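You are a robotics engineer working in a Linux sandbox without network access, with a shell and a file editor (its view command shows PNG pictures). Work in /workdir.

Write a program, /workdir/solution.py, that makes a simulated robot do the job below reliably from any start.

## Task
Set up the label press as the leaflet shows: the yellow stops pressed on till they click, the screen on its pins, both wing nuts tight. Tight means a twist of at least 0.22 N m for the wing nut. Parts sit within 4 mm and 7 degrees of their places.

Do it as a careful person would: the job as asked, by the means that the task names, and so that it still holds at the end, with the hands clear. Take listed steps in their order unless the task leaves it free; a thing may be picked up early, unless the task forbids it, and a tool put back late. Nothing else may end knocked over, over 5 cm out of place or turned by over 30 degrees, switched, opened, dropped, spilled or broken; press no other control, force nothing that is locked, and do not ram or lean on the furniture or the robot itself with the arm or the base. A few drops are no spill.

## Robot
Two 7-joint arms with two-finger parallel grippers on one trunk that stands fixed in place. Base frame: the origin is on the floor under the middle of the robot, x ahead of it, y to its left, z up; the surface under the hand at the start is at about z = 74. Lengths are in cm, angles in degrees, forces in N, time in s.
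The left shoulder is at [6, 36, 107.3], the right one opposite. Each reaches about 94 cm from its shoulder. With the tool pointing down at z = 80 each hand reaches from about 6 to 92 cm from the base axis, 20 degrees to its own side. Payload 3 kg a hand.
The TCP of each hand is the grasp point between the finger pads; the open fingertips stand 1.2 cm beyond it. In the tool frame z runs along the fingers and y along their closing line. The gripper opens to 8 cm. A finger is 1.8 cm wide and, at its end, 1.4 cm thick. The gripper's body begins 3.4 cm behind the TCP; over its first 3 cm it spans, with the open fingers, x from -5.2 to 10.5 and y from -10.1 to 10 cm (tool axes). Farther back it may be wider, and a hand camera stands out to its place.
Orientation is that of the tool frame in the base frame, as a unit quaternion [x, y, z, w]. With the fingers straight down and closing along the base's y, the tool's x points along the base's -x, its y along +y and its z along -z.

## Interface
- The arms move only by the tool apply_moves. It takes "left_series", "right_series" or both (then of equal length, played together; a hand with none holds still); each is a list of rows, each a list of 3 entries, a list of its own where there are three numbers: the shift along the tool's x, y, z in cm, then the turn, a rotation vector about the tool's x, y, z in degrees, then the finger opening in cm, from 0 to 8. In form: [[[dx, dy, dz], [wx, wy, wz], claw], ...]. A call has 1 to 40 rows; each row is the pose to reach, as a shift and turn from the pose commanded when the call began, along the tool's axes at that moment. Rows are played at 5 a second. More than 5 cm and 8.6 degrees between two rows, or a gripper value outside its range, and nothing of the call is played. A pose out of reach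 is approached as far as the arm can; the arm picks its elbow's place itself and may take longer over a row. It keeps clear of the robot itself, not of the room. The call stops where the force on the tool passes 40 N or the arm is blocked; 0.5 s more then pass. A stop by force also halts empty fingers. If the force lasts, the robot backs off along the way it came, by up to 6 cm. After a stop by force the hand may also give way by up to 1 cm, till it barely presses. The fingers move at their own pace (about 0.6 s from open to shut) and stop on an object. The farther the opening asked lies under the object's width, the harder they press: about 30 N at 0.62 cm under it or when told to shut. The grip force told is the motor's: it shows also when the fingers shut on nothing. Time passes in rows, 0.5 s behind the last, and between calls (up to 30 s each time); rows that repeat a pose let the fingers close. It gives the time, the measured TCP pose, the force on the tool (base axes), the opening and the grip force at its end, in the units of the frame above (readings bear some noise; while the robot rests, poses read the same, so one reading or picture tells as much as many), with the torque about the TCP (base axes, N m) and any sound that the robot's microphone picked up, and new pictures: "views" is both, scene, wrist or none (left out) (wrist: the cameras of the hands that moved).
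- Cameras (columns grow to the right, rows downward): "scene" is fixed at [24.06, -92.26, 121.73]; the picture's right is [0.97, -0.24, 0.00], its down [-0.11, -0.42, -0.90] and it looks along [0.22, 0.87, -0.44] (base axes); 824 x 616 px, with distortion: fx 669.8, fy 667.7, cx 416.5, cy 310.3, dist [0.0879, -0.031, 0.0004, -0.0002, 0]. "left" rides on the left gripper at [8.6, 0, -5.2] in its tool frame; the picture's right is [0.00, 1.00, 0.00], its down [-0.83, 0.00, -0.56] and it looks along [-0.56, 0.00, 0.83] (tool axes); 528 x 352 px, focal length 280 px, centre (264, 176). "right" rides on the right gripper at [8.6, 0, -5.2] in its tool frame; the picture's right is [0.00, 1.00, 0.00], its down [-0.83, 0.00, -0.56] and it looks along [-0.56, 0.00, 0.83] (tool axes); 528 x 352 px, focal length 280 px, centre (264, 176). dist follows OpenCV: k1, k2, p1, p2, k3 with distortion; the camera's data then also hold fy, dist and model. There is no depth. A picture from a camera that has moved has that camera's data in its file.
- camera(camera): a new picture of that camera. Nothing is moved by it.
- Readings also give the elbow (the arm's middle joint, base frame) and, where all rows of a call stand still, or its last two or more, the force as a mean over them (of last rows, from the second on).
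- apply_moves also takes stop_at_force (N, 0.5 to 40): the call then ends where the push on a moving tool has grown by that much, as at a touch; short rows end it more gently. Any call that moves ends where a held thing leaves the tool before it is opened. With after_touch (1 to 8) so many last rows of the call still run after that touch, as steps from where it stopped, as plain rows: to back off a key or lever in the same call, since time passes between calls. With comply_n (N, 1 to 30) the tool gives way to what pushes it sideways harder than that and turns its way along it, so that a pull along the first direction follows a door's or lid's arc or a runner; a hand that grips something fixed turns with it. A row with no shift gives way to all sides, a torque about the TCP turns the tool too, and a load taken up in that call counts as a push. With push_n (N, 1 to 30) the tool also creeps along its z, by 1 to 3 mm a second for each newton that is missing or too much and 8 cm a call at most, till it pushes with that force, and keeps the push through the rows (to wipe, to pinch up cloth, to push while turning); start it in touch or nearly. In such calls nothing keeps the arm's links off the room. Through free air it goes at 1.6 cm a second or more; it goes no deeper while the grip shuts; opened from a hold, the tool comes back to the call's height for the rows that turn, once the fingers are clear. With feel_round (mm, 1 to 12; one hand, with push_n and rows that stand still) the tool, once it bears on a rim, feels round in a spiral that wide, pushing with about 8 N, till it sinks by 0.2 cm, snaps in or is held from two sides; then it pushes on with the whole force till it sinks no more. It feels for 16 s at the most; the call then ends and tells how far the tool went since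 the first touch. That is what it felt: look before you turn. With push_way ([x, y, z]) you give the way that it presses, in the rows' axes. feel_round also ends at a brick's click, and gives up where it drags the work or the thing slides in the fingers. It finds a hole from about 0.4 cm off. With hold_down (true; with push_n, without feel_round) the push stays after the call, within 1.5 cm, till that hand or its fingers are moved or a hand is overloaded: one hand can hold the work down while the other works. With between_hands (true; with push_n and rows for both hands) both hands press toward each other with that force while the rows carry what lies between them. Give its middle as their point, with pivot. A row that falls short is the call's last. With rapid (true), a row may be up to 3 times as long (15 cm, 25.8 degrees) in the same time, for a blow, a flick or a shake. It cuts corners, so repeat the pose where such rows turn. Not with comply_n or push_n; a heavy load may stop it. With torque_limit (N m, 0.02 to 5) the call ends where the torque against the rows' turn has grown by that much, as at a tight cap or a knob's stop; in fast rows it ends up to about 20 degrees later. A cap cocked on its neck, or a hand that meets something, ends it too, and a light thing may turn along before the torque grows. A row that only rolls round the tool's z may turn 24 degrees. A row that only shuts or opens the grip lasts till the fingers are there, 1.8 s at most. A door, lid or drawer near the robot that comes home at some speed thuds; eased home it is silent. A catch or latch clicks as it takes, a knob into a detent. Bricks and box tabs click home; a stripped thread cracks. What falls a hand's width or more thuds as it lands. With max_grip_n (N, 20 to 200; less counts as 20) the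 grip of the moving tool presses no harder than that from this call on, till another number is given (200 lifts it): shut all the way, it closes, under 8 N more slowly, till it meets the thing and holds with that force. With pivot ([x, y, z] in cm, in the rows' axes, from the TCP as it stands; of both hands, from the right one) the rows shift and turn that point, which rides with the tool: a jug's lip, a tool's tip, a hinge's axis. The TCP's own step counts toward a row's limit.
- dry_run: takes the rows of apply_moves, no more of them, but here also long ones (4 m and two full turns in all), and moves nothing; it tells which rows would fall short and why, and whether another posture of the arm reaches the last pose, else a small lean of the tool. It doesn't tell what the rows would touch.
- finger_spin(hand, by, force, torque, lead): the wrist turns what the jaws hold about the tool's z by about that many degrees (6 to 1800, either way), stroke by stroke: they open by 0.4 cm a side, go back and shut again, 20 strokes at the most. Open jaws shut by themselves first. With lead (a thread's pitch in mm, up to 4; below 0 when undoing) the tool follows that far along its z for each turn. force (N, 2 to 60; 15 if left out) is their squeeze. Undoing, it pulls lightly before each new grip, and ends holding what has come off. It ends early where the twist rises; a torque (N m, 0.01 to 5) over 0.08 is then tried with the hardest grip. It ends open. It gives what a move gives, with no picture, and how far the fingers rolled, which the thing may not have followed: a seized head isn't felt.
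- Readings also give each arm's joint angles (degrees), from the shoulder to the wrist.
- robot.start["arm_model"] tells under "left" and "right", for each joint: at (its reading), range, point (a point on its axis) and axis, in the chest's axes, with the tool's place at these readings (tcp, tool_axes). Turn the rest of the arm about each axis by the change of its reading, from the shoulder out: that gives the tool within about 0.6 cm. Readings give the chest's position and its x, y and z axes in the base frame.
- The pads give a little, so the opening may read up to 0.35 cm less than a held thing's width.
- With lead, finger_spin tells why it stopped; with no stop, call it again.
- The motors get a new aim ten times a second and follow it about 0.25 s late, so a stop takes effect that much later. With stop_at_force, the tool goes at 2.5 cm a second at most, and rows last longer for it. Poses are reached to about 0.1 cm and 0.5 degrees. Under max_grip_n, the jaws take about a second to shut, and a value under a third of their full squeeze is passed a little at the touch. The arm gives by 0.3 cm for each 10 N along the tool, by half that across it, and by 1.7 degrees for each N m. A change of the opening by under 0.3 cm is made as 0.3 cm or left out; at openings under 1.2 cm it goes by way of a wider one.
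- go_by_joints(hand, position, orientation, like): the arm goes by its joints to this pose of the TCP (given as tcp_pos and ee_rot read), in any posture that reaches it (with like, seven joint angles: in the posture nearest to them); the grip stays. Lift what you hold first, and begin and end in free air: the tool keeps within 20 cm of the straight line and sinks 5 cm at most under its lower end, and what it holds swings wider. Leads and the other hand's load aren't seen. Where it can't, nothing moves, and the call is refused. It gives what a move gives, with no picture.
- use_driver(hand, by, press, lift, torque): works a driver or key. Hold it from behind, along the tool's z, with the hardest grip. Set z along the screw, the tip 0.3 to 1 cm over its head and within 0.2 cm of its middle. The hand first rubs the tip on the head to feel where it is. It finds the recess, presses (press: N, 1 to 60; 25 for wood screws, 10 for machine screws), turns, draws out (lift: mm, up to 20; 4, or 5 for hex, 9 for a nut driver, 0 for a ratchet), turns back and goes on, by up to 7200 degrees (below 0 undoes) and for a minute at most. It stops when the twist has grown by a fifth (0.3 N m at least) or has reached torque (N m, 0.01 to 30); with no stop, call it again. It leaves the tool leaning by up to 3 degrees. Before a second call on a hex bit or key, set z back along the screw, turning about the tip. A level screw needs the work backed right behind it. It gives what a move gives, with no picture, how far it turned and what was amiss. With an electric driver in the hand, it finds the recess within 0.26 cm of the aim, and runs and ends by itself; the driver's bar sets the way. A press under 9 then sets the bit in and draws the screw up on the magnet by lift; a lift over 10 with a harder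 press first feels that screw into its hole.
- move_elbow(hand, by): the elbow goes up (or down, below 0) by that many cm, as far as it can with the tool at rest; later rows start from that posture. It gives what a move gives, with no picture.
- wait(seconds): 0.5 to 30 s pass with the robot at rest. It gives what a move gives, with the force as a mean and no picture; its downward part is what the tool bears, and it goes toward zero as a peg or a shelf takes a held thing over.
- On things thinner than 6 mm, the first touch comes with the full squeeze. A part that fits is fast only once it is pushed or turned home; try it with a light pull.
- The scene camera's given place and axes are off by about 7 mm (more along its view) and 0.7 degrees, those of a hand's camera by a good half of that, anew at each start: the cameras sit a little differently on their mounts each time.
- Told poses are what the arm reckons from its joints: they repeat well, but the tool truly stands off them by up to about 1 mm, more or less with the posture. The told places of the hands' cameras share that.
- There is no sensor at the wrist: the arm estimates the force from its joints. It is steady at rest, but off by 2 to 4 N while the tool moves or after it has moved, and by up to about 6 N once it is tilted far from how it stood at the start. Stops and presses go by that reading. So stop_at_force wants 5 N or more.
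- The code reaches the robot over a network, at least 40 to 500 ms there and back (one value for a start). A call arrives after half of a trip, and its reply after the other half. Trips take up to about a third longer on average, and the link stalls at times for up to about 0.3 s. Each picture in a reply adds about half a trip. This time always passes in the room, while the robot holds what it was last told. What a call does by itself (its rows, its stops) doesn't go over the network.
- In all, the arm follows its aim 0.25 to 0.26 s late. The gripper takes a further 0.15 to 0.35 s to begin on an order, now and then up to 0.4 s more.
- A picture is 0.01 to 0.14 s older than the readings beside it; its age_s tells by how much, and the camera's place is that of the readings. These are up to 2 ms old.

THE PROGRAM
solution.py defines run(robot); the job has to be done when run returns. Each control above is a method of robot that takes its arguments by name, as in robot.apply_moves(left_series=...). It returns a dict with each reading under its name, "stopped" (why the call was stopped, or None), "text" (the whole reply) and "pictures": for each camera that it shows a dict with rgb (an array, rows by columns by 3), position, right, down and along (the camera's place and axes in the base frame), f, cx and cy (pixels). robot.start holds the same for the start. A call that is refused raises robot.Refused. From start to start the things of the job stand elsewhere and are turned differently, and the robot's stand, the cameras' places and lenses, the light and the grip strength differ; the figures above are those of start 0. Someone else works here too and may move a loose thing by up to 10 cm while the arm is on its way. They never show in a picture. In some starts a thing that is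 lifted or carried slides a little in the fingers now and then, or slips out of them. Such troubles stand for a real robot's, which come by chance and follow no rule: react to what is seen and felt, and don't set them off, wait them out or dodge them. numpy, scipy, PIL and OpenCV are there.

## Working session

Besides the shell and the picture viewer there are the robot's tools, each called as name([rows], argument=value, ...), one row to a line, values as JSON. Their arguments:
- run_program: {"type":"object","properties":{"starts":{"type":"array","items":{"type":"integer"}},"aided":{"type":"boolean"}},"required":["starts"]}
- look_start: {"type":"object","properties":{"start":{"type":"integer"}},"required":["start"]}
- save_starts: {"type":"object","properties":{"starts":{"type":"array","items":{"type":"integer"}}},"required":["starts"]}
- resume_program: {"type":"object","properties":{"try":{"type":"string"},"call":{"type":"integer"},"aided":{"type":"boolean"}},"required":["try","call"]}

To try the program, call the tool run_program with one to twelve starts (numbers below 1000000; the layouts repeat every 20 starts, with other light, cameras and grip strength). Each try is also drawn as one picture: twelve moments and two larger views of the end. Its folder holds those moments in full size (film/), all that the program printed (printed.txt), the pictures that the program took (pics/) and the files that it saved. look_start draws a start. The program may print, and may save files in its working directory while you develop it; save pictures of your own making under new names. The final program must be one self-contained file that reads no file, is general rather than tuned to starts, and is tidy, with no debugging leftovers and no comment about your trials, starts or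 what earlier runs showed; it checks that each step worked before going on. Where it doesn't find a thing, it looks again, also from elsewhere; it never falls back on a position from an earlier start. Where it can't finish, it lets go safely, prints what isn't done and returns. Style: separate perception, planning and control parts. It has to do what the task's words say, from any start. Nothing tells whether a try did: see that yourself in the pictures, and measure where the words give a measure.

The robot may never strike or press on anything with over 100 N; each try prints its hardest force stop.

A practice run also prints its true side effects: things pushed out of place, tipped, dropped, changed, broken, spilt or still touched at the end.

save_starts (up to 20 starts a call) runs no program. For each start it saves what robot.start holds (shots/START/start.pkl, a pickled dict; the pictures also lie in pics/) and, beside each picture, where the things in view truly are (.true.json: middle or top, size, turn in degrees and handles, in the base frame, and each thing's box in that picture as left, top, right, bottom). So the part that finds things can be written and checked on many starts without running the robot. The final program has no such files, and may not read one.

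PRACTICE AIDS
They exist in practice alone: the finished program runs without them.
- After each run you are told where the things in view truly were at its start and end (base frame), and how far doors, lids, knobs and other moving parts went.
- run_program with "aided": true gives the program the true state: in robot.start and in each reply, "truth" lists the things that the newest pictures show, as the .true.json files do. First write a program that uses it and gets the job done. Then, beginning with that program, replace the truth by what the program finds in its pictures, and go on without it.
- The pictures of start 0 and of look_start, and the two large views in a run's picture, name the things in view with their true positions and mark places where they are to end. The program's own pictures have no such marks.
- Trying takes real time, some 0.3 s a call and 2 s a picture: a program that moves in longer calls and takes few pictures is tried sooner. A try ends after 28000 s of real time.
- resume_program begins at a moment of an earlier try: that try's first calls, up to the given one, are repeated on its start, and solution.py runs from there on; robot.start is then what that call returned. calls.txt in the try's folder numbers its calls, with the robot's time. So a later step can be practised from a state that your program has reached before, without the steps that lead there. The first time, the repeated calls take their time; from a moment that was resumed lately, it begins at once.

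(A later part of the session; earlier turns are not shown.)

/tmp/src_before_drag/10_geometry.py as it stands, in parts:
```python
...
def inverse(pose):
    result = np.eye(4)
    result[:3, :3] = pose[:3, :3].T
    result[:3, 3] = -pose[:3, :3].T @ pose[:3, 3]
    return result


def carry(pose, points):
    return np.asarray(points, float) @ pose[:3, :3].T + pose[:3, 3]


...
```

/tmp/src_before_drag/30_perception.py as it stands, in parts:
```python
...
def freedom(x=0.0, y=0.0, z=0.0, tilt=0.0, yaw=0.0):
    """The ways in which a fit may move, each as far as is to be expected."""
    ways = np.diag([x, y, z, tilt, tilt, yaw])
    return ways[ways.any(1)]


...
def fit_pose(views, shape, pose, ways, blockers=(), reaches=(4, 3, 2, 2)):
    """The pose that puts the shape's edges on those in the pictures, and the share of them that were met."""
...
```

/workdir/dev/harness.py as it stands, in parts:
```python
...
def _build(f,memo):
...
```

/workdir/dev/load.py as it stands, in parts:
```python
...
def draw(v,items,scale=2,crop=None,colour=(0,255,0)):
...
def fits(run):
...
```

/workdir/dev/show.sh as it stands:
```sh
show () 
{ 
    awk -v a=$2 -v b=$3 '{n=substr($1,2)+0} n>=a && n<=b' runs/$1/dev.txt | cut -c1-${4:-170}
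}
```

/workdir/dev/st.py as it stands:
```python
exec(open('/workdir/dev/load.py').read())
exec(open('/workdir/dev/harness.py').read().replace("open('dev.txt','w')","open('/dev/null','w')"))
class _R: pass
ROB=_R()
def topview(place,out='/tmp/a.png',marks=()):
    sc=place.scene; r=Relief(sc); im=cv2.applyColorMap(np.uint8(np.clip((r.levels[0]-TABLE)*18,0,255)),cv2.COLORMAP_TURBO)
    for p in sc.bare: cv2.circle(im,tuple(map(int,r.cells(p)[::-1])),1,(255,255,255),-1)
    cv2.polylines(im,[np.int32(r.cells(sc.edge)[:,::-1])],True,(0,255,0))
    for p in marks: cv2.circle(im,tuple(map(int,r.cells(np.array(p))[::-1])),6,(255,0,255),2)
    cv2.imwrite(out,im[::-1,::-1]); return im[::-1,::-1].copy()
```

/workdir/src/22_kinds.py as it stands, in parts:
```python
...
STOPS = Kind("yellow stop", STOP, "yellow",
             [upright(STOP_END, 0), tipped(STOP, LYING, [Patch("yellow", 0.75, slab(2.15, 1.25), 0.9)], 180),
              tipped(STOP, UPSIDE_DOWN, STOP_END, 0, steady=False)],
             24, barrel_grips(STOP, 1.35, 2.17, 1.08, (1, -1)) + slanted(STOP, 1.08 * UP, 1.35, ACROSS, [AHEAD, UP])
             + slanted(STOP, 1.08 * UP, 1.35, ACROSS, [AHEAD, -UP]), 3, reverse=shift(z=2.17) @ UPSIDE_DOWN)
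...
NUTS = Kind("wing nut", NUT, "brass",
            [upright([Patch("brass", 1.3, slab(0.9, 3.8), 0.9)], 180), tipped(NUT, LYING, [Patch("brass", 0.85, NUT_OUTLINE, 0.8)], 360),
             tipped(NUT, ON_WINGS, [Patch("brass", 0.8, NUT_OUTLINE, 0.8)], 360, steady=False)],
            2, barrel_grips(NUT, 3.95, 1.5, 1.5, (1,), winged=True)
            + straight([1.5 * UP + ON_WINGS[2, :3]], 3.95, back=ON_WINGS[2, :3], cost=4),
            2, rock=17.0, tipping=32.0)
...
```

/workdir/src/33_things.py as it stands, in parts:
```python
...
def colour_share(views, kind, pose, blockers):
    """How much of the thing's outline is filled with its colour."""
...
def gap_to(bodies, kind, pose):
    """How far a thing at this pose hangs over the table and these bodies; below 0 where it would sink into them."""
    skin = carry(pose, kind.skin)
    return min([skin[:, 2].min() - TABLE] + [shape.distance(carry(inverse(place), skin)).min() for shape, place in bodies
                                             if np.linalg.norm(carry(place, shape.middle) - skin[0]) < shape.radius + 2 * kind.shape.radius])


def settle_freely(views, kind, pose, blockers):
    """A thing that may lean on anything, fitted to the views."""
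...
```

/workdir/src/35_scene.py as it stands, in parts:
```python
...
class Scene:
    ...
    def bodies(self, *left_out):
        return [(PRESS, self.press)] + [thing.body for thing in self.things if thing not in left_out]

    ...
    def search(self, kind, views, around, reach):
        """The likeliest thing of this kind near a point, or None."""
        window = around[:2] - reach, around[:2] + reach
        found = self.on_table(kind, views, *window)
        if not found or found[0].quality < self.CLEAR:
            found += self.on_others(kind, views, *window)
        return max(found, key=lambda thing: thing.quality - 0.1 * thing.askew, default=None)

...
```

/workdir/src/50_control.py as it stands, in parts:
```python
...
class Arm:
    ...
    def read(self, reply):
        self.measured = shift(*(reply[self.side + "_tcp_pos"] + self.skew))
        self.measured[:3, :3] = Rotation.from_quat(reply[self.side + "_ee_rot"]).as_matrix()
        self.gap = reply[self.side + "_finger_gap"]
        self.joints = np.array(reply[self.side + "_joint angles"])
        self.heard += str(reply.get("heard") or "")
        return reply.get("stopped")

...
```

View /tmp/a.png

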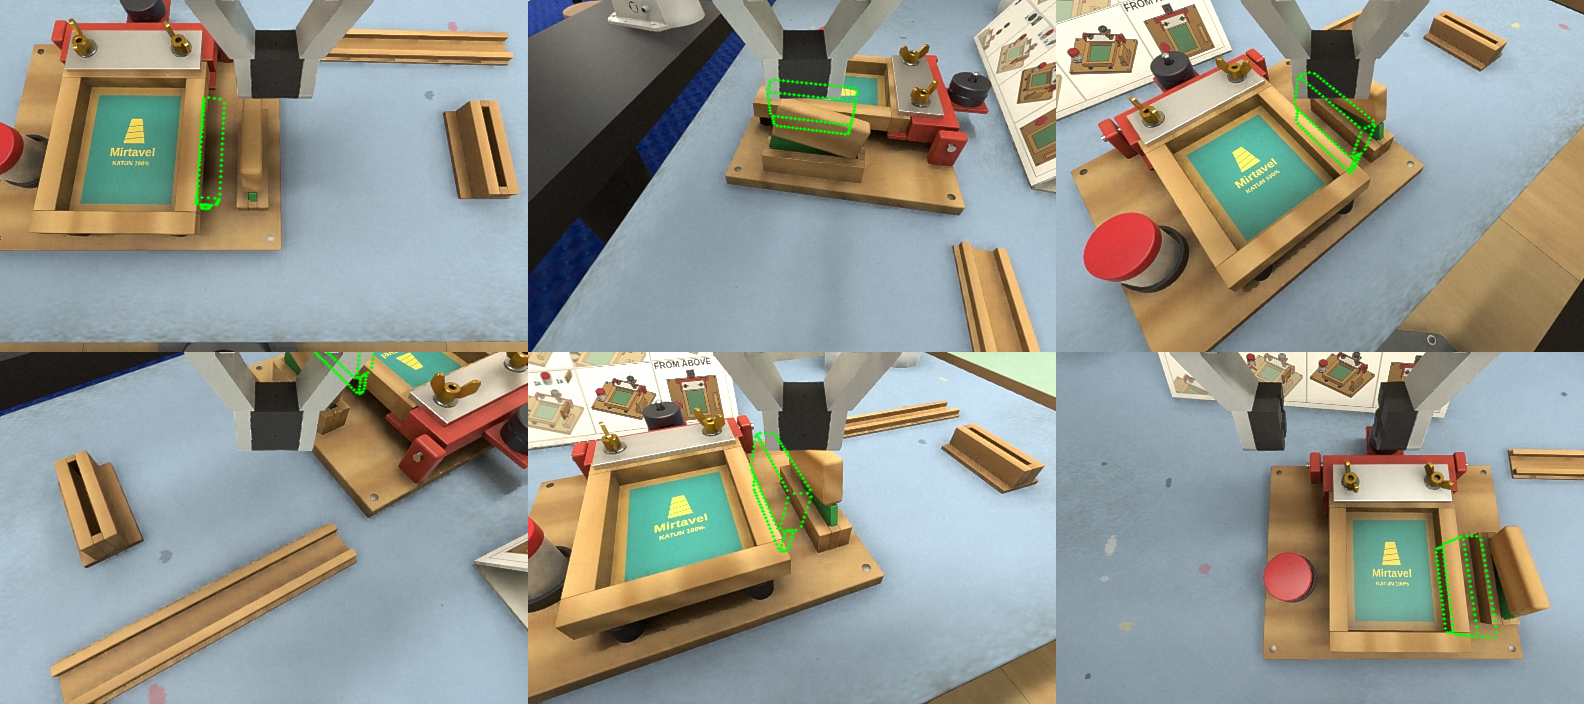

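```bash
cd /workdir; for f in runs/0[12]*/dev.txt runs/03*/dev.txt; do grep -B4 -A2 "left the tool" $f | grep -E "next_transfer|FELL SHORT|left the tool" | cut -c1-135 | sed "s|^|$(dirname $f | cut -c6-) |" | sed 's/; the commanded.*//; s/apply_moves stopped in//' ; done | grep -v next_transfer | head -70
```

```text
023_start9 [562]   !  row 15 (left hand): the held thing left the tool
023_start9 [562] left FELL SHORT at [56.1  0.5 87. ] yaw -72 pitch -0 goal [56.1 -0.9 87.1] yaw -75 pitch -0 18 joints [  0.  33.  37. 112. -28.  
024_start22 [809]   !  row 1 (right hand): the held thing left the tool
024_start24 [66]   !  row 40 (right hand): the held thing left the tool
024_start24 [66] right FELL SHORT at [ 40.7 -32.6  81.8] yaw -45 pitch -0 goal [ 40.7 -32.7  81.9] yaw -45 pitch 53 53 joints [ 47.   4. -38. 164. 
024_start26 [278]   !  row 7 (left hand): the held thing left the tool
024_start26 [278] left FELL SHORT at [57.2 37.3 85.1] yaw 77 pitch -0 goal [57.  13.5 86.6] yaw -0 pitch -0 21 joints [ 15.  17. -16. 135.   8.  29
024_start26 [524] right FELL SHORT at [ 54.2 -17.8  78.3] yaw -147 pitch 0 goal [ 55.7 -17.5  81.9] yaw 150 pitch -33 37 joints [ 95.  74. -73. 126
024_start26 [526]   !  row 3 (right hand): the held thing left the tool
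024_start26 [526] right FELL SHORT at [ 54.2 -17.8  78.3] yaw -147 pitch -0 goal [ 46.6 -25.7  81.9] yaw 63 pitch -35 34 joints [ 95.  76. -74. 126
028_start23 [438]   !  row 21 (left hand): the held thing left the tool
028_start23 [438] left FELL SHORT at [38.2  0.9 83.1] yaw -113 pitch -0 goal [51.9 38.6 82.6] yaw 90 pitch 58 63 joints [ 27.  16.  19. 142. -12.  
028_start24 [593]   !  row 1 (right hand): the held thing left the tool
028_start25 [128]   !  row 17 (right hand): the held thing left the tool
028_start25 [128] right FELL SHORT at [ 50.4 -44.5  80.5] yaw 22 pitch 0 goal [ 62.2 -28.9  81.8] yaw -75 pitch 53 44 joints [  8.  17. -16. 145.  
031_start25 [456]   !  row 4 (left hand): the held thing left the tool
031_start25 [456] left FELL SHORT at [45.9 33.6 83.6] yaw -168 pitch -0 goal [42.7  2.2 85. ] yaw -32 pitch 0 29 joints [  30.    6.  -25.  156.   
031_start25 [773]   !  row 18 (right hand): the held thing left the tool
031_start25 [773] right FELL SHORT at [ 44.7 -22.7  81.6] yaw -45 pitch -0 goal [ 42.2 -22.5  82.5] yaw -60 pitch 58 35 joints [ 15.  10.   4. 154.
031_start25 [857]   !  row 24 (right hand): the held thing left the tool
031_start25 [887]   !  row 5 (right hand): the held thing left the tool
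031_start25 [887] right FELL SHORT at [ 41.6 -23.7  85. ] yaw 69 pitch 1 goal [52.   6.9 88.2] yaw -172 pitch -0 26 joints [  8.  -1.  11. 160.  -3
031_start25 [1171]   !  row 3 (left hand): the held thing left the tool
031_start25 [1171] left FELL SHORT at [51.9  7.  86.6] yaw 158 pitch 0 goal [59.9 24.  81.9] yaw 7 pitch 0 36 joints [  25.   18.    7.  129.   -3.
031_start27 [808]   !  row 1 (right hand): the held thing left the tool
031_start27 [906]   !  row 3 (left hand): the held thing left the tool
031_start27 [906] left FELL SHORT at [56.9  6.9 86.6] yaw -73 pitch 0 goal [67.  20.  81.9] yaw 17 pitch -0 20 joints [  6.  26.  24. 119. -17.  38
```

```bash
cd /workdir; cat src/50_control.py src/44_routes.py src/36_in_hand.py src/24_seats.py
```

```text
# ======================================================================================
# Control
# ======================================================================================

class Setback(Exception):
    """A step did not go as planned."""


class Lost(Setback):
    """A thing is not where it was thought to be."""

    def __init__(self, thing, around=None):
        super().__init__(f"the {thing.kind.name} is not where it was")
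        self.thing, self.around = thing, thing.middle if around is None else around


TROUBLES = Setback, ValueError, IndexError, cv2.error


class Arm:
    """One arm. It keeps track of the pose that it was last told, since all moves count from that."""

    FREE_AIR = 98.0

    def __init__(self, robot, side):
        self.robot, self.side = robot, side
        self.outward = 1 if side == "left" else -1
        self.camera = Camera()
        chest = shift(*robot.start["chest position"])
        chest[:3, :3] = np.array(robot.start["chest axes"]).T
        self.kinematics = Kinematics(robot.start["arm_model"][side], chest)
        self.skew, self.heard = np.zeros(3), ""
        self.read(robot.start)
        self.pose, self.opening = self.measured.copy(), min(8.0, self.gap)

    def read(self, reply):
        self.measured = shift(*(reply[self.side + "_tcp_pos"] + self.skew))
        self.measured[:3, :3] = Rotation.from_quat(reply[self.side + "_ee_rot"]).as_matrix()
        self.gap = reply[self.side + "_finger_gap"]
        self.joints = np.array(reply[self.side + "_joint angles"])
        self.heard += str(reply.get("heard") or "")
        return reply.get("stopped")

    def rebase(self, offset):
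        """Shifts all of this arm's poses, so that both arms agree on where things are."""
        self.camera.bias = shift(*offset) @ self.camera.bias
        self.skew, self.pose, self.measured = self.skew + offset, shift(*offset) @ self.pose, shift(*offset) @ self.measured

    def play(self, poses, **options):
        """Goes through the poses. Gives what stopped the tool, or None."""
        for first in range(0, len(poses), 40):
            part = poses[first:first + 40]
            moves = inverse(self.pose) @ part
            rows = [[move[:3, 3].tolist(), rotation_vector(move).tolist(), float(self.opening)] for move in moves]
            try:
                stopped = self.read(self.robot.apply_moves(**{self.side + "_series": rows}, **options))
            except self.robot.Refused as refusal:
                raise Setback(f"a move was refused: {refusal}")
            self.pose = part[-1]
            if stopped or not self.arrived(3.0, 10.0):
                self.pose = self.measured.copy()
                return stopped or "out of reach"
        return None

    def arrived(self, distance=0.5, angle=2.0):
        miss = pose_error(inverse(self.pose) @ self.measured)
        return np.linalg.norm(miss[:3]) < distance and np.linalg.norm(miss[3:]) < angle

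    def travel(self, poses):
        """Goes through free air. Over a long way small errors add up, and they are made good at its end."""
        stopped = self.play([part for a, b in zip([self.pose] + poses, poses) for part in path_between(a, b, None, 4.8, 8.3)])
        if not stopped and not self.arrived():
            goal = self.pose
            self.read(self.robot.wait(seconds=0.5))
            self.pose = self.measured.copy()
            stopped = self.play(path_between(self.pose, goal))
        if stopped or not self.arrived():
            self.pose = self.measured.copy()
            raise Setback(f"the {self.side} arm did not get through")

    def move(self, goal, step=4.0):
        self.travel(path_between(self.pose, goal, self.kinematics.yaw_change(self.pose, goal), step))

    def cramped(self):
        """True if the arm has drifted far from its elbow-up posture, as it does near the ends of its joints."""
        drift = np.abs(self.joints - self.kinematics.postures([self.measured])[0][0])
        return drift[2] > 36 or drift[4:].max() > 70

    def unwind(self):
        """Rises into free air and goes back to the elbow-up posture."""
        self.play(path_between(self.pose, at_height(self.pose, max(self.pose[2, 3], self.FREE_AIR))))
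        for nearest, farthest in ((50, 62), (56, 56), (46, 46)):
            pose = tool_pose(self.kinematics.within(np.r_[self.pose[:2, 3], self.FREE_AIR + 3], nearest, farthest), tool_yaw(self.pose))
            winding = self.kinematics.winding(pose)
            pose = pose @ turn(z=np.clip(winding, -90, 90) - winding)
            with suppress(self.robot.Refused):
                self.read(self.robot.go_by_joints(hand=self.side, position=(pose[:3, 3] - self.skew).tolist(),
                                                  orientation=Rotation.from_matrix(pose[:3, :3]).as_quat().tolist(),
                                                  like=self.kinematics.postures([pose])[0][0].tolist()))
                self.pose = self.measured.copy()
                return

    def set_opening(self, opening):
        self.opening = float(np.clip(opening, 0, 8))
        self.play([self.pose])

    def probe(self, poses, force):
        """Goes up or down through the poses till a touch. True if there was one."""
        stopped = self.play(poses, stop_at_force=force)
        if stopped and "row's line" in stopped:
            height = self.measured[2, 3]
            self.pose = at_height(min(poses, key=lambda pose: abs(pose[2, 3] - height)), height)
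        return bool(stopped)

    def lower(self, goal, force, slow=0.6, tries=3):
        """Comes gently down to a pose, slowly over the last stretch. Gives how far above it a touch held the tool."""
        near = shift(z=slow) @ goal
        for _ in range(tries):
            before = self.pose
            poses = path_between(before, near, step=0.45) if before[2, 3] > near[2, 3] else []
            poses += path_between(poses[-1] if poses else before, goal, step=0.1)
            touched = self.probe(poses or [goal], force)
            if not touched or self.pose[2, 3] > before[2, 3] - 0.08 or self.pose[2, 3] < goal[2, 3] + 0.3:
                break
        return self.measured[2, 3] - goal[2, 3]

    def feel_round(self):
        """Bears down on a rim and circles on it till the tool sinks in."""
        self.play([self.pose] * 3, push_n=12, feel_round=4, push_way=(-UP @ self.pose[:3, :3]).tolist())
        self.pose = self.measured.copy()

    def relax(self):
        """Stops pushing."""
        self.play(path_between(self.pose, self.measured))

    def spin(self, axis, angle, step, **options):
        """Turns clockwise about an upright axis through a point. Gives what stopped the tool, or None."""
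        centre = shift(*axis)
        return self.play([centre @ turn(z=-part) @ inverse(centre) @ self.pose for part in spread(0, angle, step)[1:]], **options)

    def release(self, opening):
        """Lets go and draws the fingers straight up."""
        self.relax()
        self.set_opening(opening)
        self.move(shift(z=3.0) @ self.pose, step=1.0)

    def look(self):
        """A new picture. The camera's place also tells most finely where the tool stands."""
        view = View(self.robot.camera(camera=self.side)["pictures"][self.side], self.camera, self.gap)
        change = 0.5 * (view.tool[:3, 3] - self.measured[:3, 3])
        self.skew = self.skew + change
        self.measured[:3, 3] += change
        self.pose = view.tool
        return view


# ---- Routes and vantage points ----

def at_height(pose, height):
    return shift(z=height - pose[2, 3]) @ pose


def route(kinematics, relief, start, goal, opening, load=(), clearance=2.0):
    """Poses from start to goal: up, over everything with the fingers pointing down, and down again."""
    stops = [start, goal]
    if abs(kinematics.yaw_change(start, goal)) > 40 or np.linalg.norm(start[:2, 3] - goal[:2, 3]) > 20:
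        stops[1:1] = [tool_pose(kinematics.within(pose[:3, 3], 0, 79), tool_yaw(pose)) for pose in stops]
    across = [start.copy()] + [pose for a, b in zip(stops, stops[1:]) for pose in path_between(a, b, kinematics.yaw_change(a, b), 3.4)]
    nearest = min(43.0, *(np.linalg.norm(pose[:2, 3] - kinematics.shoulder[:2]) for pose in stops))
    for pose in across:
        pose[:3, 3] = kinematics.within(pose[:3, 3], nearest, np.inf)
    height = relief.safe_height(across, opening, load) + clearance
    across = [at_height(pose, max(height, pose[2, 3])) for pose in across]
    return path_between(start, across[0]) + across[1:] + path_between(across[-1], goal)


def vantage(scene, arms, target, yaws, distance, pitches):
    """The easiest arm and pose for a clear look at a point, or None. What is named first is preferred."""
    relief, best = Relief(scene), (np.inf, None)
    choices = list(itertools.product(enumerate(yaws), enumerate(pitches), enumerate((distance, distance + 6))))
    tools = np.array([viewing_pose(target, away, yaw, pitch) for (_, yaw), (_, pitch), (_, away) in choices])
    costs = np.array([0.5 * a + 2 * b + 3 * c for (a, _), (b, _), (c, _) in choices])
    costs += relief.crowding(shift(z=-2) @ tools, [8.0])[0]
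    costs += [20 * any(shape.hides(carry(inverse(pose), [target]), carry(inverse(pose) @ tool, MOUNT[:3, 3]))[0]
                       for shape, pose in scene.bodies() if shape.distance(carry(inverse(pose), target)) > 0) for tool in tools]
    for rank, arm in enumerate(arms):
        totals = costs + strain(arm.kinematics, relief, tools) + 4 * rank
        if totals.min() < best[0]:
            best = totals.min(), (arm, tools[totals.argmin()])
    return best[1]


# ---- A thing between the fingers ----

def pose_in_hand(view, shape, guess, slack):
    """Where a view shows a held thing, in the tool frame, and how well. It can sink between the pads and swing in them."""
    y, z = view.tool[:3, 1:3].T
    pose, swing = view.tool @ guess, min(6.0, 24 / shape.radius)
    ways = np.array([np.r_[slack * z, 0, 0, 0], np.r_[np.cross(np.radians(swing * y), pose[:3, 3] - view.tool[:3, 3]), swing * y]])
    pose, quality = fit_pose([view], shape, search_pose([view], shape, pose, ways), 0.3 * ways, reaches=(4, 3, 2, 2))
    return inverse(view.tool) @ pose, quality


def has_slid(first, later, shape, pose):
    """True if a held thing has surely moved in the tool frame from one view to a later one."""
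    before, clarity = pose_in_hand(first, shape, pose, 0.2)
    after, quality = pose_in_hand(later, shape, before, 0.2)
    if quality < 0.8 * clarity:
        for sunk, swung in itertools.product((-0.7, 0, 0.7, 1.4), (0, 8, -8, 16, -16)):
            option = pose_in_hand(later, shape, shift(z=sunk) @ turn(y=swung) @ before, 0.4)
            if option[1] > quality + 0.1:
                after, quality = option
    moved = np.linalg.norm(carry(after, shape.corners) - carry(before, shape.corners), axis=1).max()
    return moved > 0.4 and quality > 0.6 * clarity


# ---- Where the parts go, in the leaflet's order ----

@dataclass
class Seat:
    """A part's pose on the press. Over the last stretch of its way down it is guided by a pin or a wall."""
    kind: Kind
    pose: np.ndarray
    guided: float


BAR_TOP = RAIL_TOP + 0.6
WASHER_TOP = BAR_TOP + 0.22
SEATS = (
    [Seat(STOPS, shift(*pin, BOARD_TOP), PIN_TOP - BOARD_TOP) for pin in STOP_PINS]
    + [Seat(PLATENS, shift(0.02, -0.02, BOARD_TOP), STOP.corners[:, 2].max())]
    + [Seat(RESTS, shift(*pin, BOARD_TOP), PIN_TOP - BOARD_TOP) for pin in REST_PINS]
    + [Seat(SCREENS, shift(-0.05, 0, LEDGE_TOP), RAIL_TOP - LEDGE_TOP), Seat(BARS, shift(STUDS[0][0], 0, RAIL_TOP), STUD_TOP - RAIL_TOP)]
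    + [Seat(WASHERS, shift(*stud, BAR_TOP), STUD_TOP - BAR_TOP) for stud in STUDS]
    + [Seat(NUTS, shift(*stud, WASHER_TOP), STUD_TOP - WASHER_TOP) for stud in STUDS]
    + [Seat(WEIGHTS, shift(*POST, height), POST_TOP - height) for height in (TAIL_TOP, TAIL_TOP + 1.2)]
    + [Seat(POTS, shift(*RING, BOARD_TOP), RING_TOP - BOARD_TOP), Seat(SQUEEGEES, shift(*SLOT, BOARD_TOP), SLOT_TOP - BOARD_TOP)])
```

```bash
cd /workdir; . dev/show.sh; show 031_start25 600 640 140 | grep -v "advance SETBACK\|recover SETBACK\|cramped"; cat > /tmp/lib.py <<'EOF'
exec(open('/workdir/dev/st.py').read())
def srch(run,n):
    f,tr=pickle.load(open(f'/workdir/runs/{run}/search_{n}.pkl','rb'))
    return _build(f,{})
def grid(ims,cols,out='/tmp/a.png'):
    h=max(i.shape[0] for i in ims); w=max(i.shape[1] for i in ims)
    ims=[np.pad(i,((0,h-i.shape[0]),(0,w-i.shape[1]),(0,0))) for i in ims]
    ims+=[np.zeros_like(ims[0])]*(-len(ims)%cols)
    cv2.imwrite(out,np.vstack([np.hstack(ims[i:i+cols]) for i in range(0,len(ims),cols)]))
EOF
cat > /tmp/v.py <<'EOF'
exec(open('/tmp/lib.py').read())
F=[f for f in fits('031_start25') if 610<f['n']<630]
for f in F: print(f['n'],f['name'],len(f['views']),round(f['q'],2),f['pose'][:3,3])
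ims=[draw(f['views'][-1],[(f['shape'],f['pose'])],3,360) for f in F[:2]]
sc,kind,views,around,r=srch('031_start25',620)
ims+=[draw(v,[r.body],3,360) for v in views[:2]]
sc,kind,views,around,r=srch('031_start27',111)
print(carry(inverse(sc.press),r.middle),r.quality,r.askew,[(t.kind.name,carry(inverse(sc.press),t.middle).round(1)) for t in sc.things if t.kind in (NUTS,STOPS)])
ims+=[draw(v,[r.body],3,360) for v in views[:2]]
ims+=[cv2.resize(draw(v,[r.body],1),(360,240)) for v in views[:2]]
grid(ims,4)
EOF
python3 /tmp/v.py
```

```text
[600] confirm True  [(0.74, array([-0.07,  0.15]))]
[600] == checkpoint step 9
[600] next_transfer washer  ROUGH left [49.2 -8.  76.8] yaw -105 pitch -0 c14 -> [62.8 19.8 75.3] yaw -15 pitch -0 c10 
[603] recheck SETBACK the washer is not where it was
[603] take SETBACK the washer is not where it was
[607] search 2 ('q 0.97', 'askew', array([ 7.6, -9.2,  1.7]), array([-0.06, -0.03,  1.  ]))
[609] search 3 ('q 0.73', 'askew', array([ 7.6, -9.2,  1.7]), array([-0.05, -0.02,  1.  ]))
[609] look_near washer [49.46 -7.18 75.6 ] True [array([49.49, -7.23, 75.67])]
[609] next_transfer washer  ROUGH right [49.3 -8.1 76.8] yaw 75 pitch -0 c15 -> [ 42.8 -19.8  75.3] yaw -165 pitch -0 c22 
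[614] recheck SETBACK the washer is not where it was
[614] take SETBACK the washer is not where it was
[618] search 2 ('q 0.76', 'askew', array([ 7.6, -9.1,  1.6]), array([-0.02,  0.  ,  1.  ]))
[620] search 3 ('q 0.65', 'askew', array([ 7.6, -9.2,  1.6]), array([-0.02, -0.02,  1.  ]))
[620] look_near washer [49.49 -7.23 75.67] True [array([49.46, -7.21, 75.63])]
[620] next_transfer washer  ROUGH left [49.2 -8.  76.8] yaw -105 pitch 0 c29 -> [62.8 19.8 75.3] yaw -15 pitch 0 c10 
[623] recheck SETBACK the washer is not where it was
[623] take SETBACK the washer is not where it was
[627] search 2 ('q 0.94', 'askew', array([ 7.6, -9.2,  1.7]), array([-0.05, -0.01,  1.  ]))
[629] search 3 ('q 0.73', 'askew', array([ 7.6, -9.2,  1.7]), array([-0.03, -0.03,  1.  ]))
[629] look_near washer [49.46 -7.21 75.63] True [array([49.48, -7.23, 75.67])]
[629] next_transfer washer  ROUGH right [49.3 -8.1 76.8] yaw 75 pitch 0 c30 -> [ 42.8 -19.8  75.3] yaw -165 pitch -0 c22 
[632] recheck SETBACK the washer is not where it was
[632] take SETBACK the washer is not where it was
[636] search 2 ('q 0.75', 'askew', array([ 7.6, -9.1,  1.5]), array([-0.04,  0.01,  1.  ]))
[638] search 3 ('q 0.63', 'askew', array([ 7.6, -9.2,  1.6]), array([-0.  , -0.01,  1.  ]))
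[638] look_near washer [49.48 -7.23 75.67] True [array([49.48, -7.2 , 75.61])]
[638] next_transfer washer  ROUGH right [49.4 -7.9 77. ] yaw -90 pitch 22 c42 -> [ 42.6 -20.4  75.5] yaw -30 pitch 22 c23 
[640] recheck SETBACK the washer is not where it was
[640] take SETBACK the washer is not where it was
614 WASHER 1 0.85 [49.47 -7.32 75.56]
623 WASHER 1 0.0 [49.46 -7.21 75.52]
[-13.86   6.58   1.24] 0.3808287018282306 True [('yellow stop', array([ -7.3, -17.3,   0.7])), ('wing nut', array([-14. ,   8.1,   0.8])), ('wing nut', array([-11.9, -28.1,   0.8])), ('yellow stop', array([-12. , -39.8,   0.7]))]
```

View /tmp/a.png

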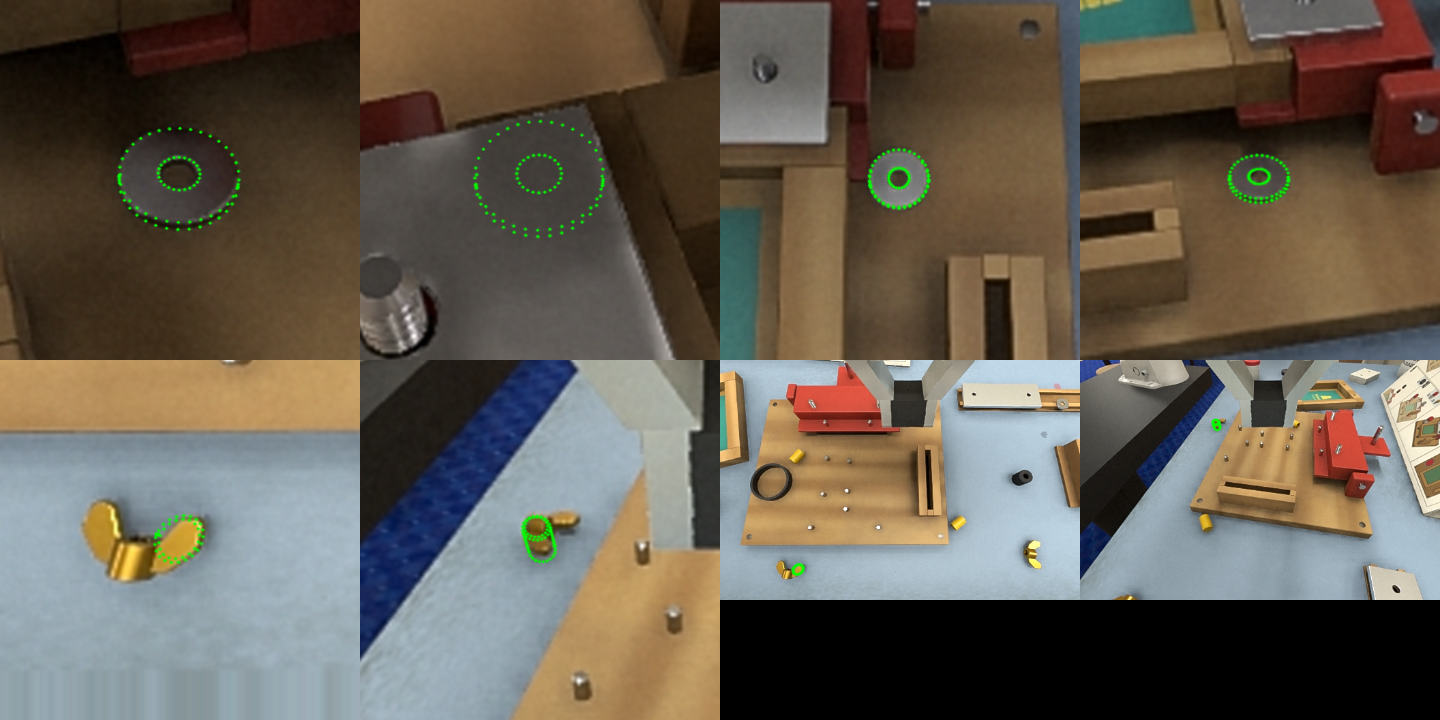

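```bash
cd /workdir; cat src/10_geometry.py | sed -n 60,184p; cat > /tmp/v.py <<'EOF'
exec(open('/tmp/lib.py').read())
for run in ('031_start25','031_start27'):
    ns=sorted(int(f.split('_')[-1][:-4]) for f in glob.glob(f'/workdir/runs/{run}/search_*.pkl'))
    out=[]
    for n in ns:
        f,tr=pickle.load(open(f'/workdir/runs/{run}/search_{n}.pkl','rb'))
        sc,kind,views,around,r=_build(f,{})
        out.append(f"{n}:{kind.name[-4:]}{len(views)}{'T' if tr else ''}")
    print(run,' '.join(out))
EOF
python3 /tmp/v.py; ls runs/031_start25/pics | head -8
```

```text
    return np.linspace(start, end, max(1, int(np.ceil(np.linalg.norm(np.subtract(end, start)) / spacing))) + 1)


def line_samples(start, end, spacing):
    """Points along a line, clear of its ends, with their directions."""
    count = int(np.clip(np.linalg.norm(end - start) / spacing + 0.37, 3, 24))
    steps = (np.arange(count)[:, None] + 0.75) / (count + 0.5)
    return np.c_[start + steps * (end - start), np.tile(unit(end - start), (count, 1))]


def ring_samples(x, y, z, radius, spacing):
    """Points round a level circle, with their directions."""
    way = circle(1.0, int(np.clip(2 * np.pi * radius / spacing + 0.37, 12, 48)))
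    level = np.zeros(len(way))
    return np.c_[way * radius + (x, y), level + z, -way[:, 1], way[:, 0], level]


class Prism:
    """A convex, anticlockwise polygon drawn out along the z axis of its own frame."""

    def __init__(self, polygon, low, high, frame=np.eye(4)):
        self.polygon, self.low, self.high, self.frame = np.array(polygon, float), low, high, frame
        sides = unit(np.roll(self.polygon, -1, axis=0) - self.polygon)
        outward = np.c_[sides[:, 1], -sides[:, 0]]
        normals = np.vstack([np.c_[outward, np.zeros(len(sides))], UP, -UP])
        offsets = np.r_[(outward * self.polygon).sum(1), high, -low]
        self.normals = normals @ frame[:3, :3].T
        self.offsets = offsets + self.normals @ frame[:3, 3]
        self.corners = carry(frame, [(x, y, z) for z in (low, high) for x, y in self.polygon])

    def distance(self, points):
        """Signed distance, never more than the true one."""
        return (points @ self.normals.T - self.offsets).max(-1)

    def hides(self, points, eye):
        """Which points lie behind or inside the prism for this eye."""
        depth = points @ self.normals.T - self.offsets + 0.015
        rate = (eye - points) @ self.normals.T
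        crossing = -depth / np.where(np.abs(rate) < 1e-9, 1e-9, rate)
        enters = np.where(rate < 0, crossing, 0).max(1)
        leaves = np.where(rate >= 0, crossing, 1).min(1)
        return np.maximum(enters, 0) < leaves

    def outline(self, eye, spacing):
        count = len(self.polygon)
        bottom, top = self.corners[:count], self.corners[count:]
        pairs = [*zip(bottom, np.roll(bottom, -1, axis=0)), *zip(top, np.roll(top, -1, axis=0))]
        if count == 4:
            pairs += zip(bottom, top)
        return np.vstack([line_samples(a, b, spacing) for a, b in pairs])

    def skin(self, spacing):
        """Points all over the surface."""
        ring = np.vstack([spread(a, b, spacing)[:-1] for a, b in zip(self.polygon, np.roll(self.polygon, -1, axis=0))])
        grid = np.array(list(itertools.product(*map(spread, ring.min(0), ring.max(0), [spacing] * 2))))
        sides = carry(self.frame, [(x, y, z) for z in spread(self.low, self.high, spacing) for x, y in ring])
        ends = carry(self.frame, [(x, y, z) for z in (self.low, self.high) for x, y in grid])
        return np.vstack([sides, ends[self.distance(ends) < 1e-6]])


class Cylinder(Prism):
    """Upright, with its lower and upper rims bevelled."""

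    def __init__(self, x, y, radius, low, high, bevels=(0.0, 0.0)):
        super().__init__(circle(radius, 16) + (x, y), low, high)
        self.centre, self.radius = np.array([x, y]), radius
        self.wall = low + bevels[0], high - bevels[1]
        self.rings = [(z, radius) for z in self.wall]
        sides, offsets = self.normals[:16], self.offsets[:16]
        for bevel, end, way in zip(bevels, (low, high), (-1, 1)):
            if bevel:
                self.rings.append((end, radius - bevel))
                self.normals = np.vstack([self.normals, (sides + way * UP) / np.sqrt(2)])
                self.offsets = np.r_[self.offsets, (offsets + way * end - bevel) / np.sqrt(2)]

    def outline(self, eye, spacing):
        parts = [ring_samples(*self.centre, z, radius, spacing) for z, radius in self.rings]
        away = eye[:2] - self.centre
        aside = np.arccos(min(1.0, self.radius / (np.linalg.norm(away) + 1e-9)))
        for angle in np.arctan2(away[1], away[0]) + np.array([aside, -aside]):
            foot = self.centre + self.radius * np.array([np.cos(angle), np.sin(angle)])
            parts.append(line_samples(np.r_[foot, self.wall[0]], np.r_[foot, self.wall[1]], spacing))
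        return np.vstack(parts)


def rectangle(xs, ys):
    (x0, x1), (y0, y1) = sorted(xs), sorted(ys)
    return np.array([(x0, y0), (x1, y0), (x1, y1), (x0, y1)], float)


def box(xs, ys, zs):
    return Prism(rectangle(xs, ys), *zs)


class Shape:
    """Solids, and the rims (x, y, z, radius) of their holes."""

    def __init__(self, solids, rims=(), spacing=0.3):
        self.solids, self.rims, self.spacing = list(solids), list(rims), spacing
        self.corners = np.vstack([solid.corners for solid in self.solids])
        self.middle = (self.corners.min(0) + self.corners.max(0)) / 2
        self.radius = np.linalg.norm(self.corners - self.middle, axis=1).max()

    def outline(self, eye):
        """Points on the edges, each with its direction."""
        return np.vstack([solid.outline(eye, self.spacing) for solid in self.solids]
                         + [ring_samples(*rim, self.spacing / 2) for rim in self.rims])

    def hides(self, points, eye):
        rays = points - eye
        nearest = np.clip(rays @ (self.middle - eye) / (rays ** 2).sum(1), 0, 1)[:, None] * rays + eye
        hidden = np.linalg.norm(nearest - self.middle, axis=1) < self.radius
        if hidden.any():
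            hidden[hidden] = np.any([solid.hides(points[hidden], eye) for solid in self.solids], axis=0)
        return hidden

    def distance(self, points):
        return np.min([solid.distance(points) for solid in self.solids], axis=0)

    def skin(self, spacing):
        return np.vstack([solid.skin(spacing) for solid in self.solids])

    def bottom(self, pose):
        return carry(pose, self.corners)[:, 2].min()

031_start25 103:stop2T 107:stop3T 230:stop2T 234:stop3T 254:stop2T 316:aten2T 318:aten3T 363:rest2T 372:rest2T 461:reen2T 534: bar2T 536: bar3T 580:sher2T 582:sher3T 607:sher2T 609:sher3T 618:sher2T 620:sher3T 627:sher2T 629:sher3T 636:sher2T 638:sher3T 644:sher2T 646:sher3T 653:sher2T 655:sher3T 664:sher2T 666:sher3T 672:sher2T 674:sher3T 683:sher2T 685:sher3T 694:sher2T 696:sher3T 702:sher2T 704:sher3T 711:sher2T 713:sher3T 722:sher2T 724:sher3T 731:sher2T 733:sher3T 742:sher2T 744:sher3T 778: nut2T 780: nut3T 799: nut2T 841: nut2T 845: nut3T 861: nut2T 863: nut3T 892: nut2T 1020: nut2T 1022: nut3T 1024: nut4T 1028: nut5T 1065: nut2T 1067: nut3T 1069: nut4T 1071: nut5T 1080: nut2T 1082: nut3T 1084: nut4T 1088: nut5T 1098: nut2T 1100: nut3T 1102: nut4T 1104: nut5T 1122: nut2T 1124: nut3T 1126: nut4T 1128: nut5T 1159: nut2T 1163: nut3T
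031_start27 63:stop2T 111:stop2T 115:stop3T 117:stop4T 119:stop5T 154:stop2T 156:stop3T 306:stop2T 308:stop3T 354:aten2T 356:aten3T 403:rest2T 405:rest3T 407:rest4T 411:rest5T 499:reen2T 501:reen3T 545: bar2T 547: bar3T 592:sher2T 594:sher3T 643:sher2T 705: nut2T 707: nut3T 828: nut2T 830: nut3T 848: nut2T 893: nut2T 895: nut3T 897: nut4T 911: nut2T 913: nut3T 915: nut4T 924: nut2T 926: nut3T 1038:ight2T 1040:ight3T 1083:ight2T 1085:ight3T 1142: pot2T 1187:egee2T 1189:egee3T 1191:egee4T 1193:egee5T 1204:egee2T 1206:egee3T 1208:egee4T 1210:egee5T 1217:egee2T 1219:egee3T 1221:egee4T 1223:egee5T 1260:egee2T 1262:egee3T 1264:egee4T 1266:egee5T 1272:egee2T 1274:egee3T 1276:egee4T 1278:egee5T 1291:egee2T 1293:egee3T 1295:egee4T 1297:egee5T 1303:egee2T 1305:egee3T 1307:egee4T 1309:egee5T 1338:egee2T 1340:egee3T 1342:egee4T 1344:egee5T 1348:egee2T 1350:egee3T 1352:egee4T 1354:egee5T 1385:egee2T 1387:egee3T 1391:egee4T 1393:egee5T
000_left.json
000_left.png
000_right.json
000_right.png
000_scene.json
000_scene.png
008_left.json
008_left.png
```

```bash
cd /workdir; cp /tmp/lib.py dev/lib.py; cat > dev/bench.py <<'EOF'
import os; os.environ['OMP_NUM_THREADS']=os.environ['OPENBLAS_NUM_THREADS']='1'
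exec(open('/workdir/dev/lib.py').read())
cv2.setNumThreads(1)
from multiprocessing import Pool
def one(a):
    run,n=a
    f,tr=pickle.load(open(f'/workdir/runs/{run}/search_{n}.pkl','rb'))
    sc,kind,views,around,r0=_build(f,{})
    t0=time.time(); r=sc.search(kind,views,around,16); dt=time.time()-t0
    C=np.array([t['centre'] for t in tr])
    def d(r): return (r.quality,np.linalg.norm(C-r.middle,axis=1).min()) if r else (0,99)
    inwin=(np.abs(C[:,:2]-around[:2])<16).all(1).any()
    return run,n,kind.name,len(views),d(r0),d(r),inwin,dt
cases=[]
for run in sorted(os.path.basename(p) for p in glob.glob('/workdir/runs/*') if glob.glob(p+'/search_*.pkl')):
    ns=sorted(int(f.split('_')[-1][:-4]) for f in glob.glob(f'/workdir/runs/{run}/search_*.pkl'))
    cases+=[(run,n) for n in ns if not(run=='031_start25' and 625<n<750) and not (run=='031_start27' and n>1280)]
if len(sys.argv)>1 and sys.argv[1]!='-': cases=[c for c in cases if str(c[1]) in sys.argv[1].split(',')]
R=Pool(2).map(one,cases,1)
pickle.dump(R,open('/tmp/bench.pkl','wb'))
good=lambda x,name:x[1]<(1.2 if name in('squeegee','screen','clamp bar') else .8) and x[0]>.3
for run,n,name,nv,a,b,inwin,dt in R:
    if not good(b,name) or b[0]<.55 or len(sys.argv)>1: print(run[-2:],n,name[-5:],nv,'was q%.2f d%.1f'%a,'now q%.2f d%.1f'%b,'' if inwin else 'outside','OK' if good(b,name) else 'FALSE' if b[0]>.3 else '-')
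print('good',sum(good(r[5],r[2]) for r in R),'was',sum(good(r[4],r[2]) for r in R),'false',sum(r[5][0]>.3 and not good(r[5],r[2]) for r in R),'of',len(R),'time',np.mean([r[-1] for r in R]))
EOF
time python3 dev/bench.py
```

```text
25 1020 g nut 2 was q0.50 d0.3 now q0.50 d0.3  OK
25 1022 g nut 3 was q0.22 d0.2 now q0.22 d0.2  -
25 1024 g nut 4 was q0.42 d0.3 now q0.42 d0.3  OK
25 1028 g nut 5 was q0.24 d17.0 now q0.24 d17.0  -
25 1067 g nut 3 was q0.49 d0.7 now q0.49 d0.7  OK
25 1069 g nut 4 was q0.36 d17.2 now q0.36 d17.2  FALSE
25 1071 g nut 5 was q0.33 d17.3 now q0.33 d17.3  FALSE
25 1080 g nut 2 was q0.49 d0.5 now q0.49 d0.5  OK
25 1082 g nut 3 was q0.35 d17.3 now q0.35 d17.3  FALSE
25 1084 g nut 4 was q0.35 d17.3 now q0.35 d17.3  FALSE
25 1088 g nut 5 was q0.30 d17.2 now q0.30 d17.2  FALSE
25 1098 g nut 2 was q0.32 d0.3 now q0.32 d0.3  OK
25 1100 g nut 3 was q0.40 d0.2 now q0.40 d0.2  OK
25 1102 g nut 4 was q0.31 d0.2 now q0.31 d0.2  OK
25 1104 g nut 5 was q0.31 d0.2 now q0.31 d0.2  OK
25 1122 g nut 2 was q0.22 d0.1 now q0.22 d0.1  -
25 1124 g nut 3 was q0.51 d0.1 now q0.51 d0.1  OK
25 1126 g nut 4 was q0.17 d0.1 now q0.17 d0.1  -
25 1128 g nut 5 was q0.18 d0.1 now q0.18 d0.1  -
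25 1159 g nut 2 was q0.34 d25.4 now q0.34 d25.4 outside FALSE
25 1163 g nut 3 was q0.73 d23.5 now q0.73 d23.5 outside FALSE
27 111  stop 2 was q0.38 d17.2 now q0.38 d17.2 outside FALSE
27 115  stop 3 was q0.31 d17.5 now q0.31 d17.5 outside FALSE
27 117  stop 4 was q0.25 d17.4 now q0.25 d17.4 outside -
27 119  stop 5 was q0.25 d17.5 now q0.25 d17.5 outside -
27 403  rest 2 was q0.44 d0.1 now q0.44 d0.1  OK
27 405  rest 3 was q0.49 d0.1 now q0.49 d0.1  OK
27 407  rest 4 was q0.46 d0.1 now q0.46 d0.1  OK
27 411  rest 5 was q0.48 d0.1 now q0.48 d0.1  OK
27 499 creen 2 was q0.84 d5.4 now q0.84 d5.4  FALSE
27 501 creen 3 was q0.86 d5.3 now q0.86 d5.3  FALSE
27 545 p bar 2 was q0.99 d23.7 now q0.99 d23.7 outside FALSE
27 547 p bar 3 was q0.88 d23.7 now q0.88 d23.7 outside FALSE
27 592 asher 2 was q0.94 d32.2 now q0.94 d32.2 outside FALSE
27 594 asher 3 was q0.91 d32.2 now q0.91 d32.2 outside FALSE
27 643 asher 2 was q0.91 d26.3 now q0.91 d26.3 outside FALSE
27 705 g nut 2 was q0.76 d20.0 now q0.76 d20.0  FALSE
27 707 g nut 3 was q0.75 d20.0 now q0.75 d20.0  FALSE
27 828 g nut 2 was q0.48 d39.0 now q0.48 d39.0 outside FALSE
27 830 g nut 3 was q0.69 d39.0 now q0.69 d39.0 outside FALSE
27 848 g nut 2 was q0.70 d36.6 now q0.70 d36.6 outside FALSE
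27 893 g nut 2 was q0.34 d23.7 now q0.34 d23.7 outside FALSE
27 895 g nut 3 was q0.23 d24.3 now q0.23 d24.3 outside -
27 897 g nut 4 was q0.55 d25.2 now q0.55 d25.2 outside FALSE
27 911 g nut 2 was q0.29 d17.5 now q0.29 d17.5 outside -
27 913 g nut 3 was q0.40 d23.3 now q0.40 d23.3 outside FALSE
27 915 g nut 4 was q0.70 d23.6 now q0.70 d23.6 outside FALSE
27 924 g nut 2 was q0.78 d18.5 now q0.78 d18.5  FALSE
27 926 g nut 3 was q0.78 d18.4 now q0.78 d18.4  FALSE
27 1038 eight 2 was q0.98 d31.8 now q0.98 d31.8 outside FALSE
27 1040 eight 3 was q0.81 d31.8 now q0.81 d31.8 outside FALSE
27 1083 eight 2 was q0.80 d19.1 now q0.80 d19.1  FALSE
27 1085 eight 3 was q0.76 d19.1 now q0.76 d19.1  FALSE
27 1142 k pot 2 was q0.63 d19.2 now q0.63 d19.2 outside FALSE
27 1187 eegee 2 was q0.55 d52.7 now q0.55 d52.7 outside FALSE
27 1189 eegee 3 was q0.51 d25.8 now q0.51 d25.8 outside FALSE
27 1191 eegee 4 was q0.52 d46.6 now q0.52 d46.6 outside FALSE
27 1193 eegee 5 was q0.38 d45.7 now q0.38 d45.7 outside FALSE
27 1204 eegee 2 was q0.42 d57.5 now q0.42 d57.5 outside FALSE
27 1206 eegee 3 was q0.46 d47.1 now q0.46 d47.1 outside FALSE
27 1208 eegee 4 was q0.27 d43.5 now q0.27 d43.5 outside -
27 1210 eegee 5 was q0.40 d45.4 now q0.40 d45.4 outside FALSE
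27 1217 eegee 2 was q0.44 d56.8 now q0.44 d56.8 outside FALSE
27 1219 eegee 3 was q0.12 d42.4 now q0.12 d42.4 outside -
27 1221 eegee 4 was q0.28 d43.4 now q0.28 d43.4 outside -
27 1223 eegee 5 was q0.14 d45.1 now q0.14 d45.1 outside -
27 1260 eegee 2 was q0.55 d60.4 now q0.55 d60.4 outside FALSE
27 1262 eegee 3 was q0.33 d60.3 now q0.33 d60.3 outside FALSE
27 1264 eegee 4 was q0.35 d60.7 now q0.35 d60.7 outside FALSE
27 1266 eegee 5 was q0.32 d60.5 now q0.32 d60.5 outside FALSE
27 1272 eegee 2 was q0.73 d47.1 now q0.73 d47.1 outside FALSE
27 1274 eegee 3 was q0.53 d62.3 now q0.53 d62.3 outside FALSE
27 1276 eegee 4 was q0.46 d49.2 now q0.46 d49.2 outside FALSE
27 1278 eegee 5 was q0.33 d48.9 now q0.33 d48.9 outside FALSE
good 47 was 47 false 48 of 108 time 3.6042047341664634
real	3m16.386s
user	6m22.422s
sys	0m1.202s
```

```bash
cd /workdir; cat > /tmp/v.py <<'EOF'
exec(open('/tmp/lib.py').read())
ims=[]
for run,n,m in [('031_start25',1020,1028),('031_start25',1065,1071),('031_start25',1124,1128),('031_start27',405,411)]:
    sc,kind,views,around,r=srch(run,n)
    sc,kind,views,around,_=srch(run,m)
    t=settle_freely(views,kind,r.pose,sc.bodies())
    print(n,round(r.quality,2),round(t.quality,2),round(gap_to(sc.bodies(),kind,t.pose),2),[(round(fit_pose([v],kind.shape,t.pose,freedom(.05,.05),sc.bodies(),(2,))[1],2),round(colour_share([v],kind,t.pose,sc.bodies()),2)) for v in views])
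    ims+=[draw(v,[t.body],3,240) for v in views]
grid(ims,5)
EOF
python3 /tmp/v.py
```

```text
1020 0.5 0.0 0.79 [(0.51, np.float64(0.6)), (0.53, np.float64(0.64)), (0.4, np.float64(0.48)), (0.52, np.float64(0.61)), (0.34, np.float64(0.48))]
1065 0.58 0.19 -0.02 [(0.0, np.float64(0.0)), (0.58, np.float64(0.76)), (0.28, np.float64(0.25)), (0.22, np.float64(0.39)), (0.41, np.float64(0.44))]
1124 0.51 0.53 -0.07 [(0.91, np.float64(0.41)), (0.81, np.float64(0.59)), (0.83, np.float64(0.54)), (0.8, np.float64(0.6)), (0.8, np.float64(0.5))]
405 0.49 0.47 -0.04 [(0.77, np.float64(0.49)), (0.75, np.float64(0.38)), (0.84, np.float64(0.51)), (0.7, np.float64(0.46)), (0.85, np.float64(0.49))]
```

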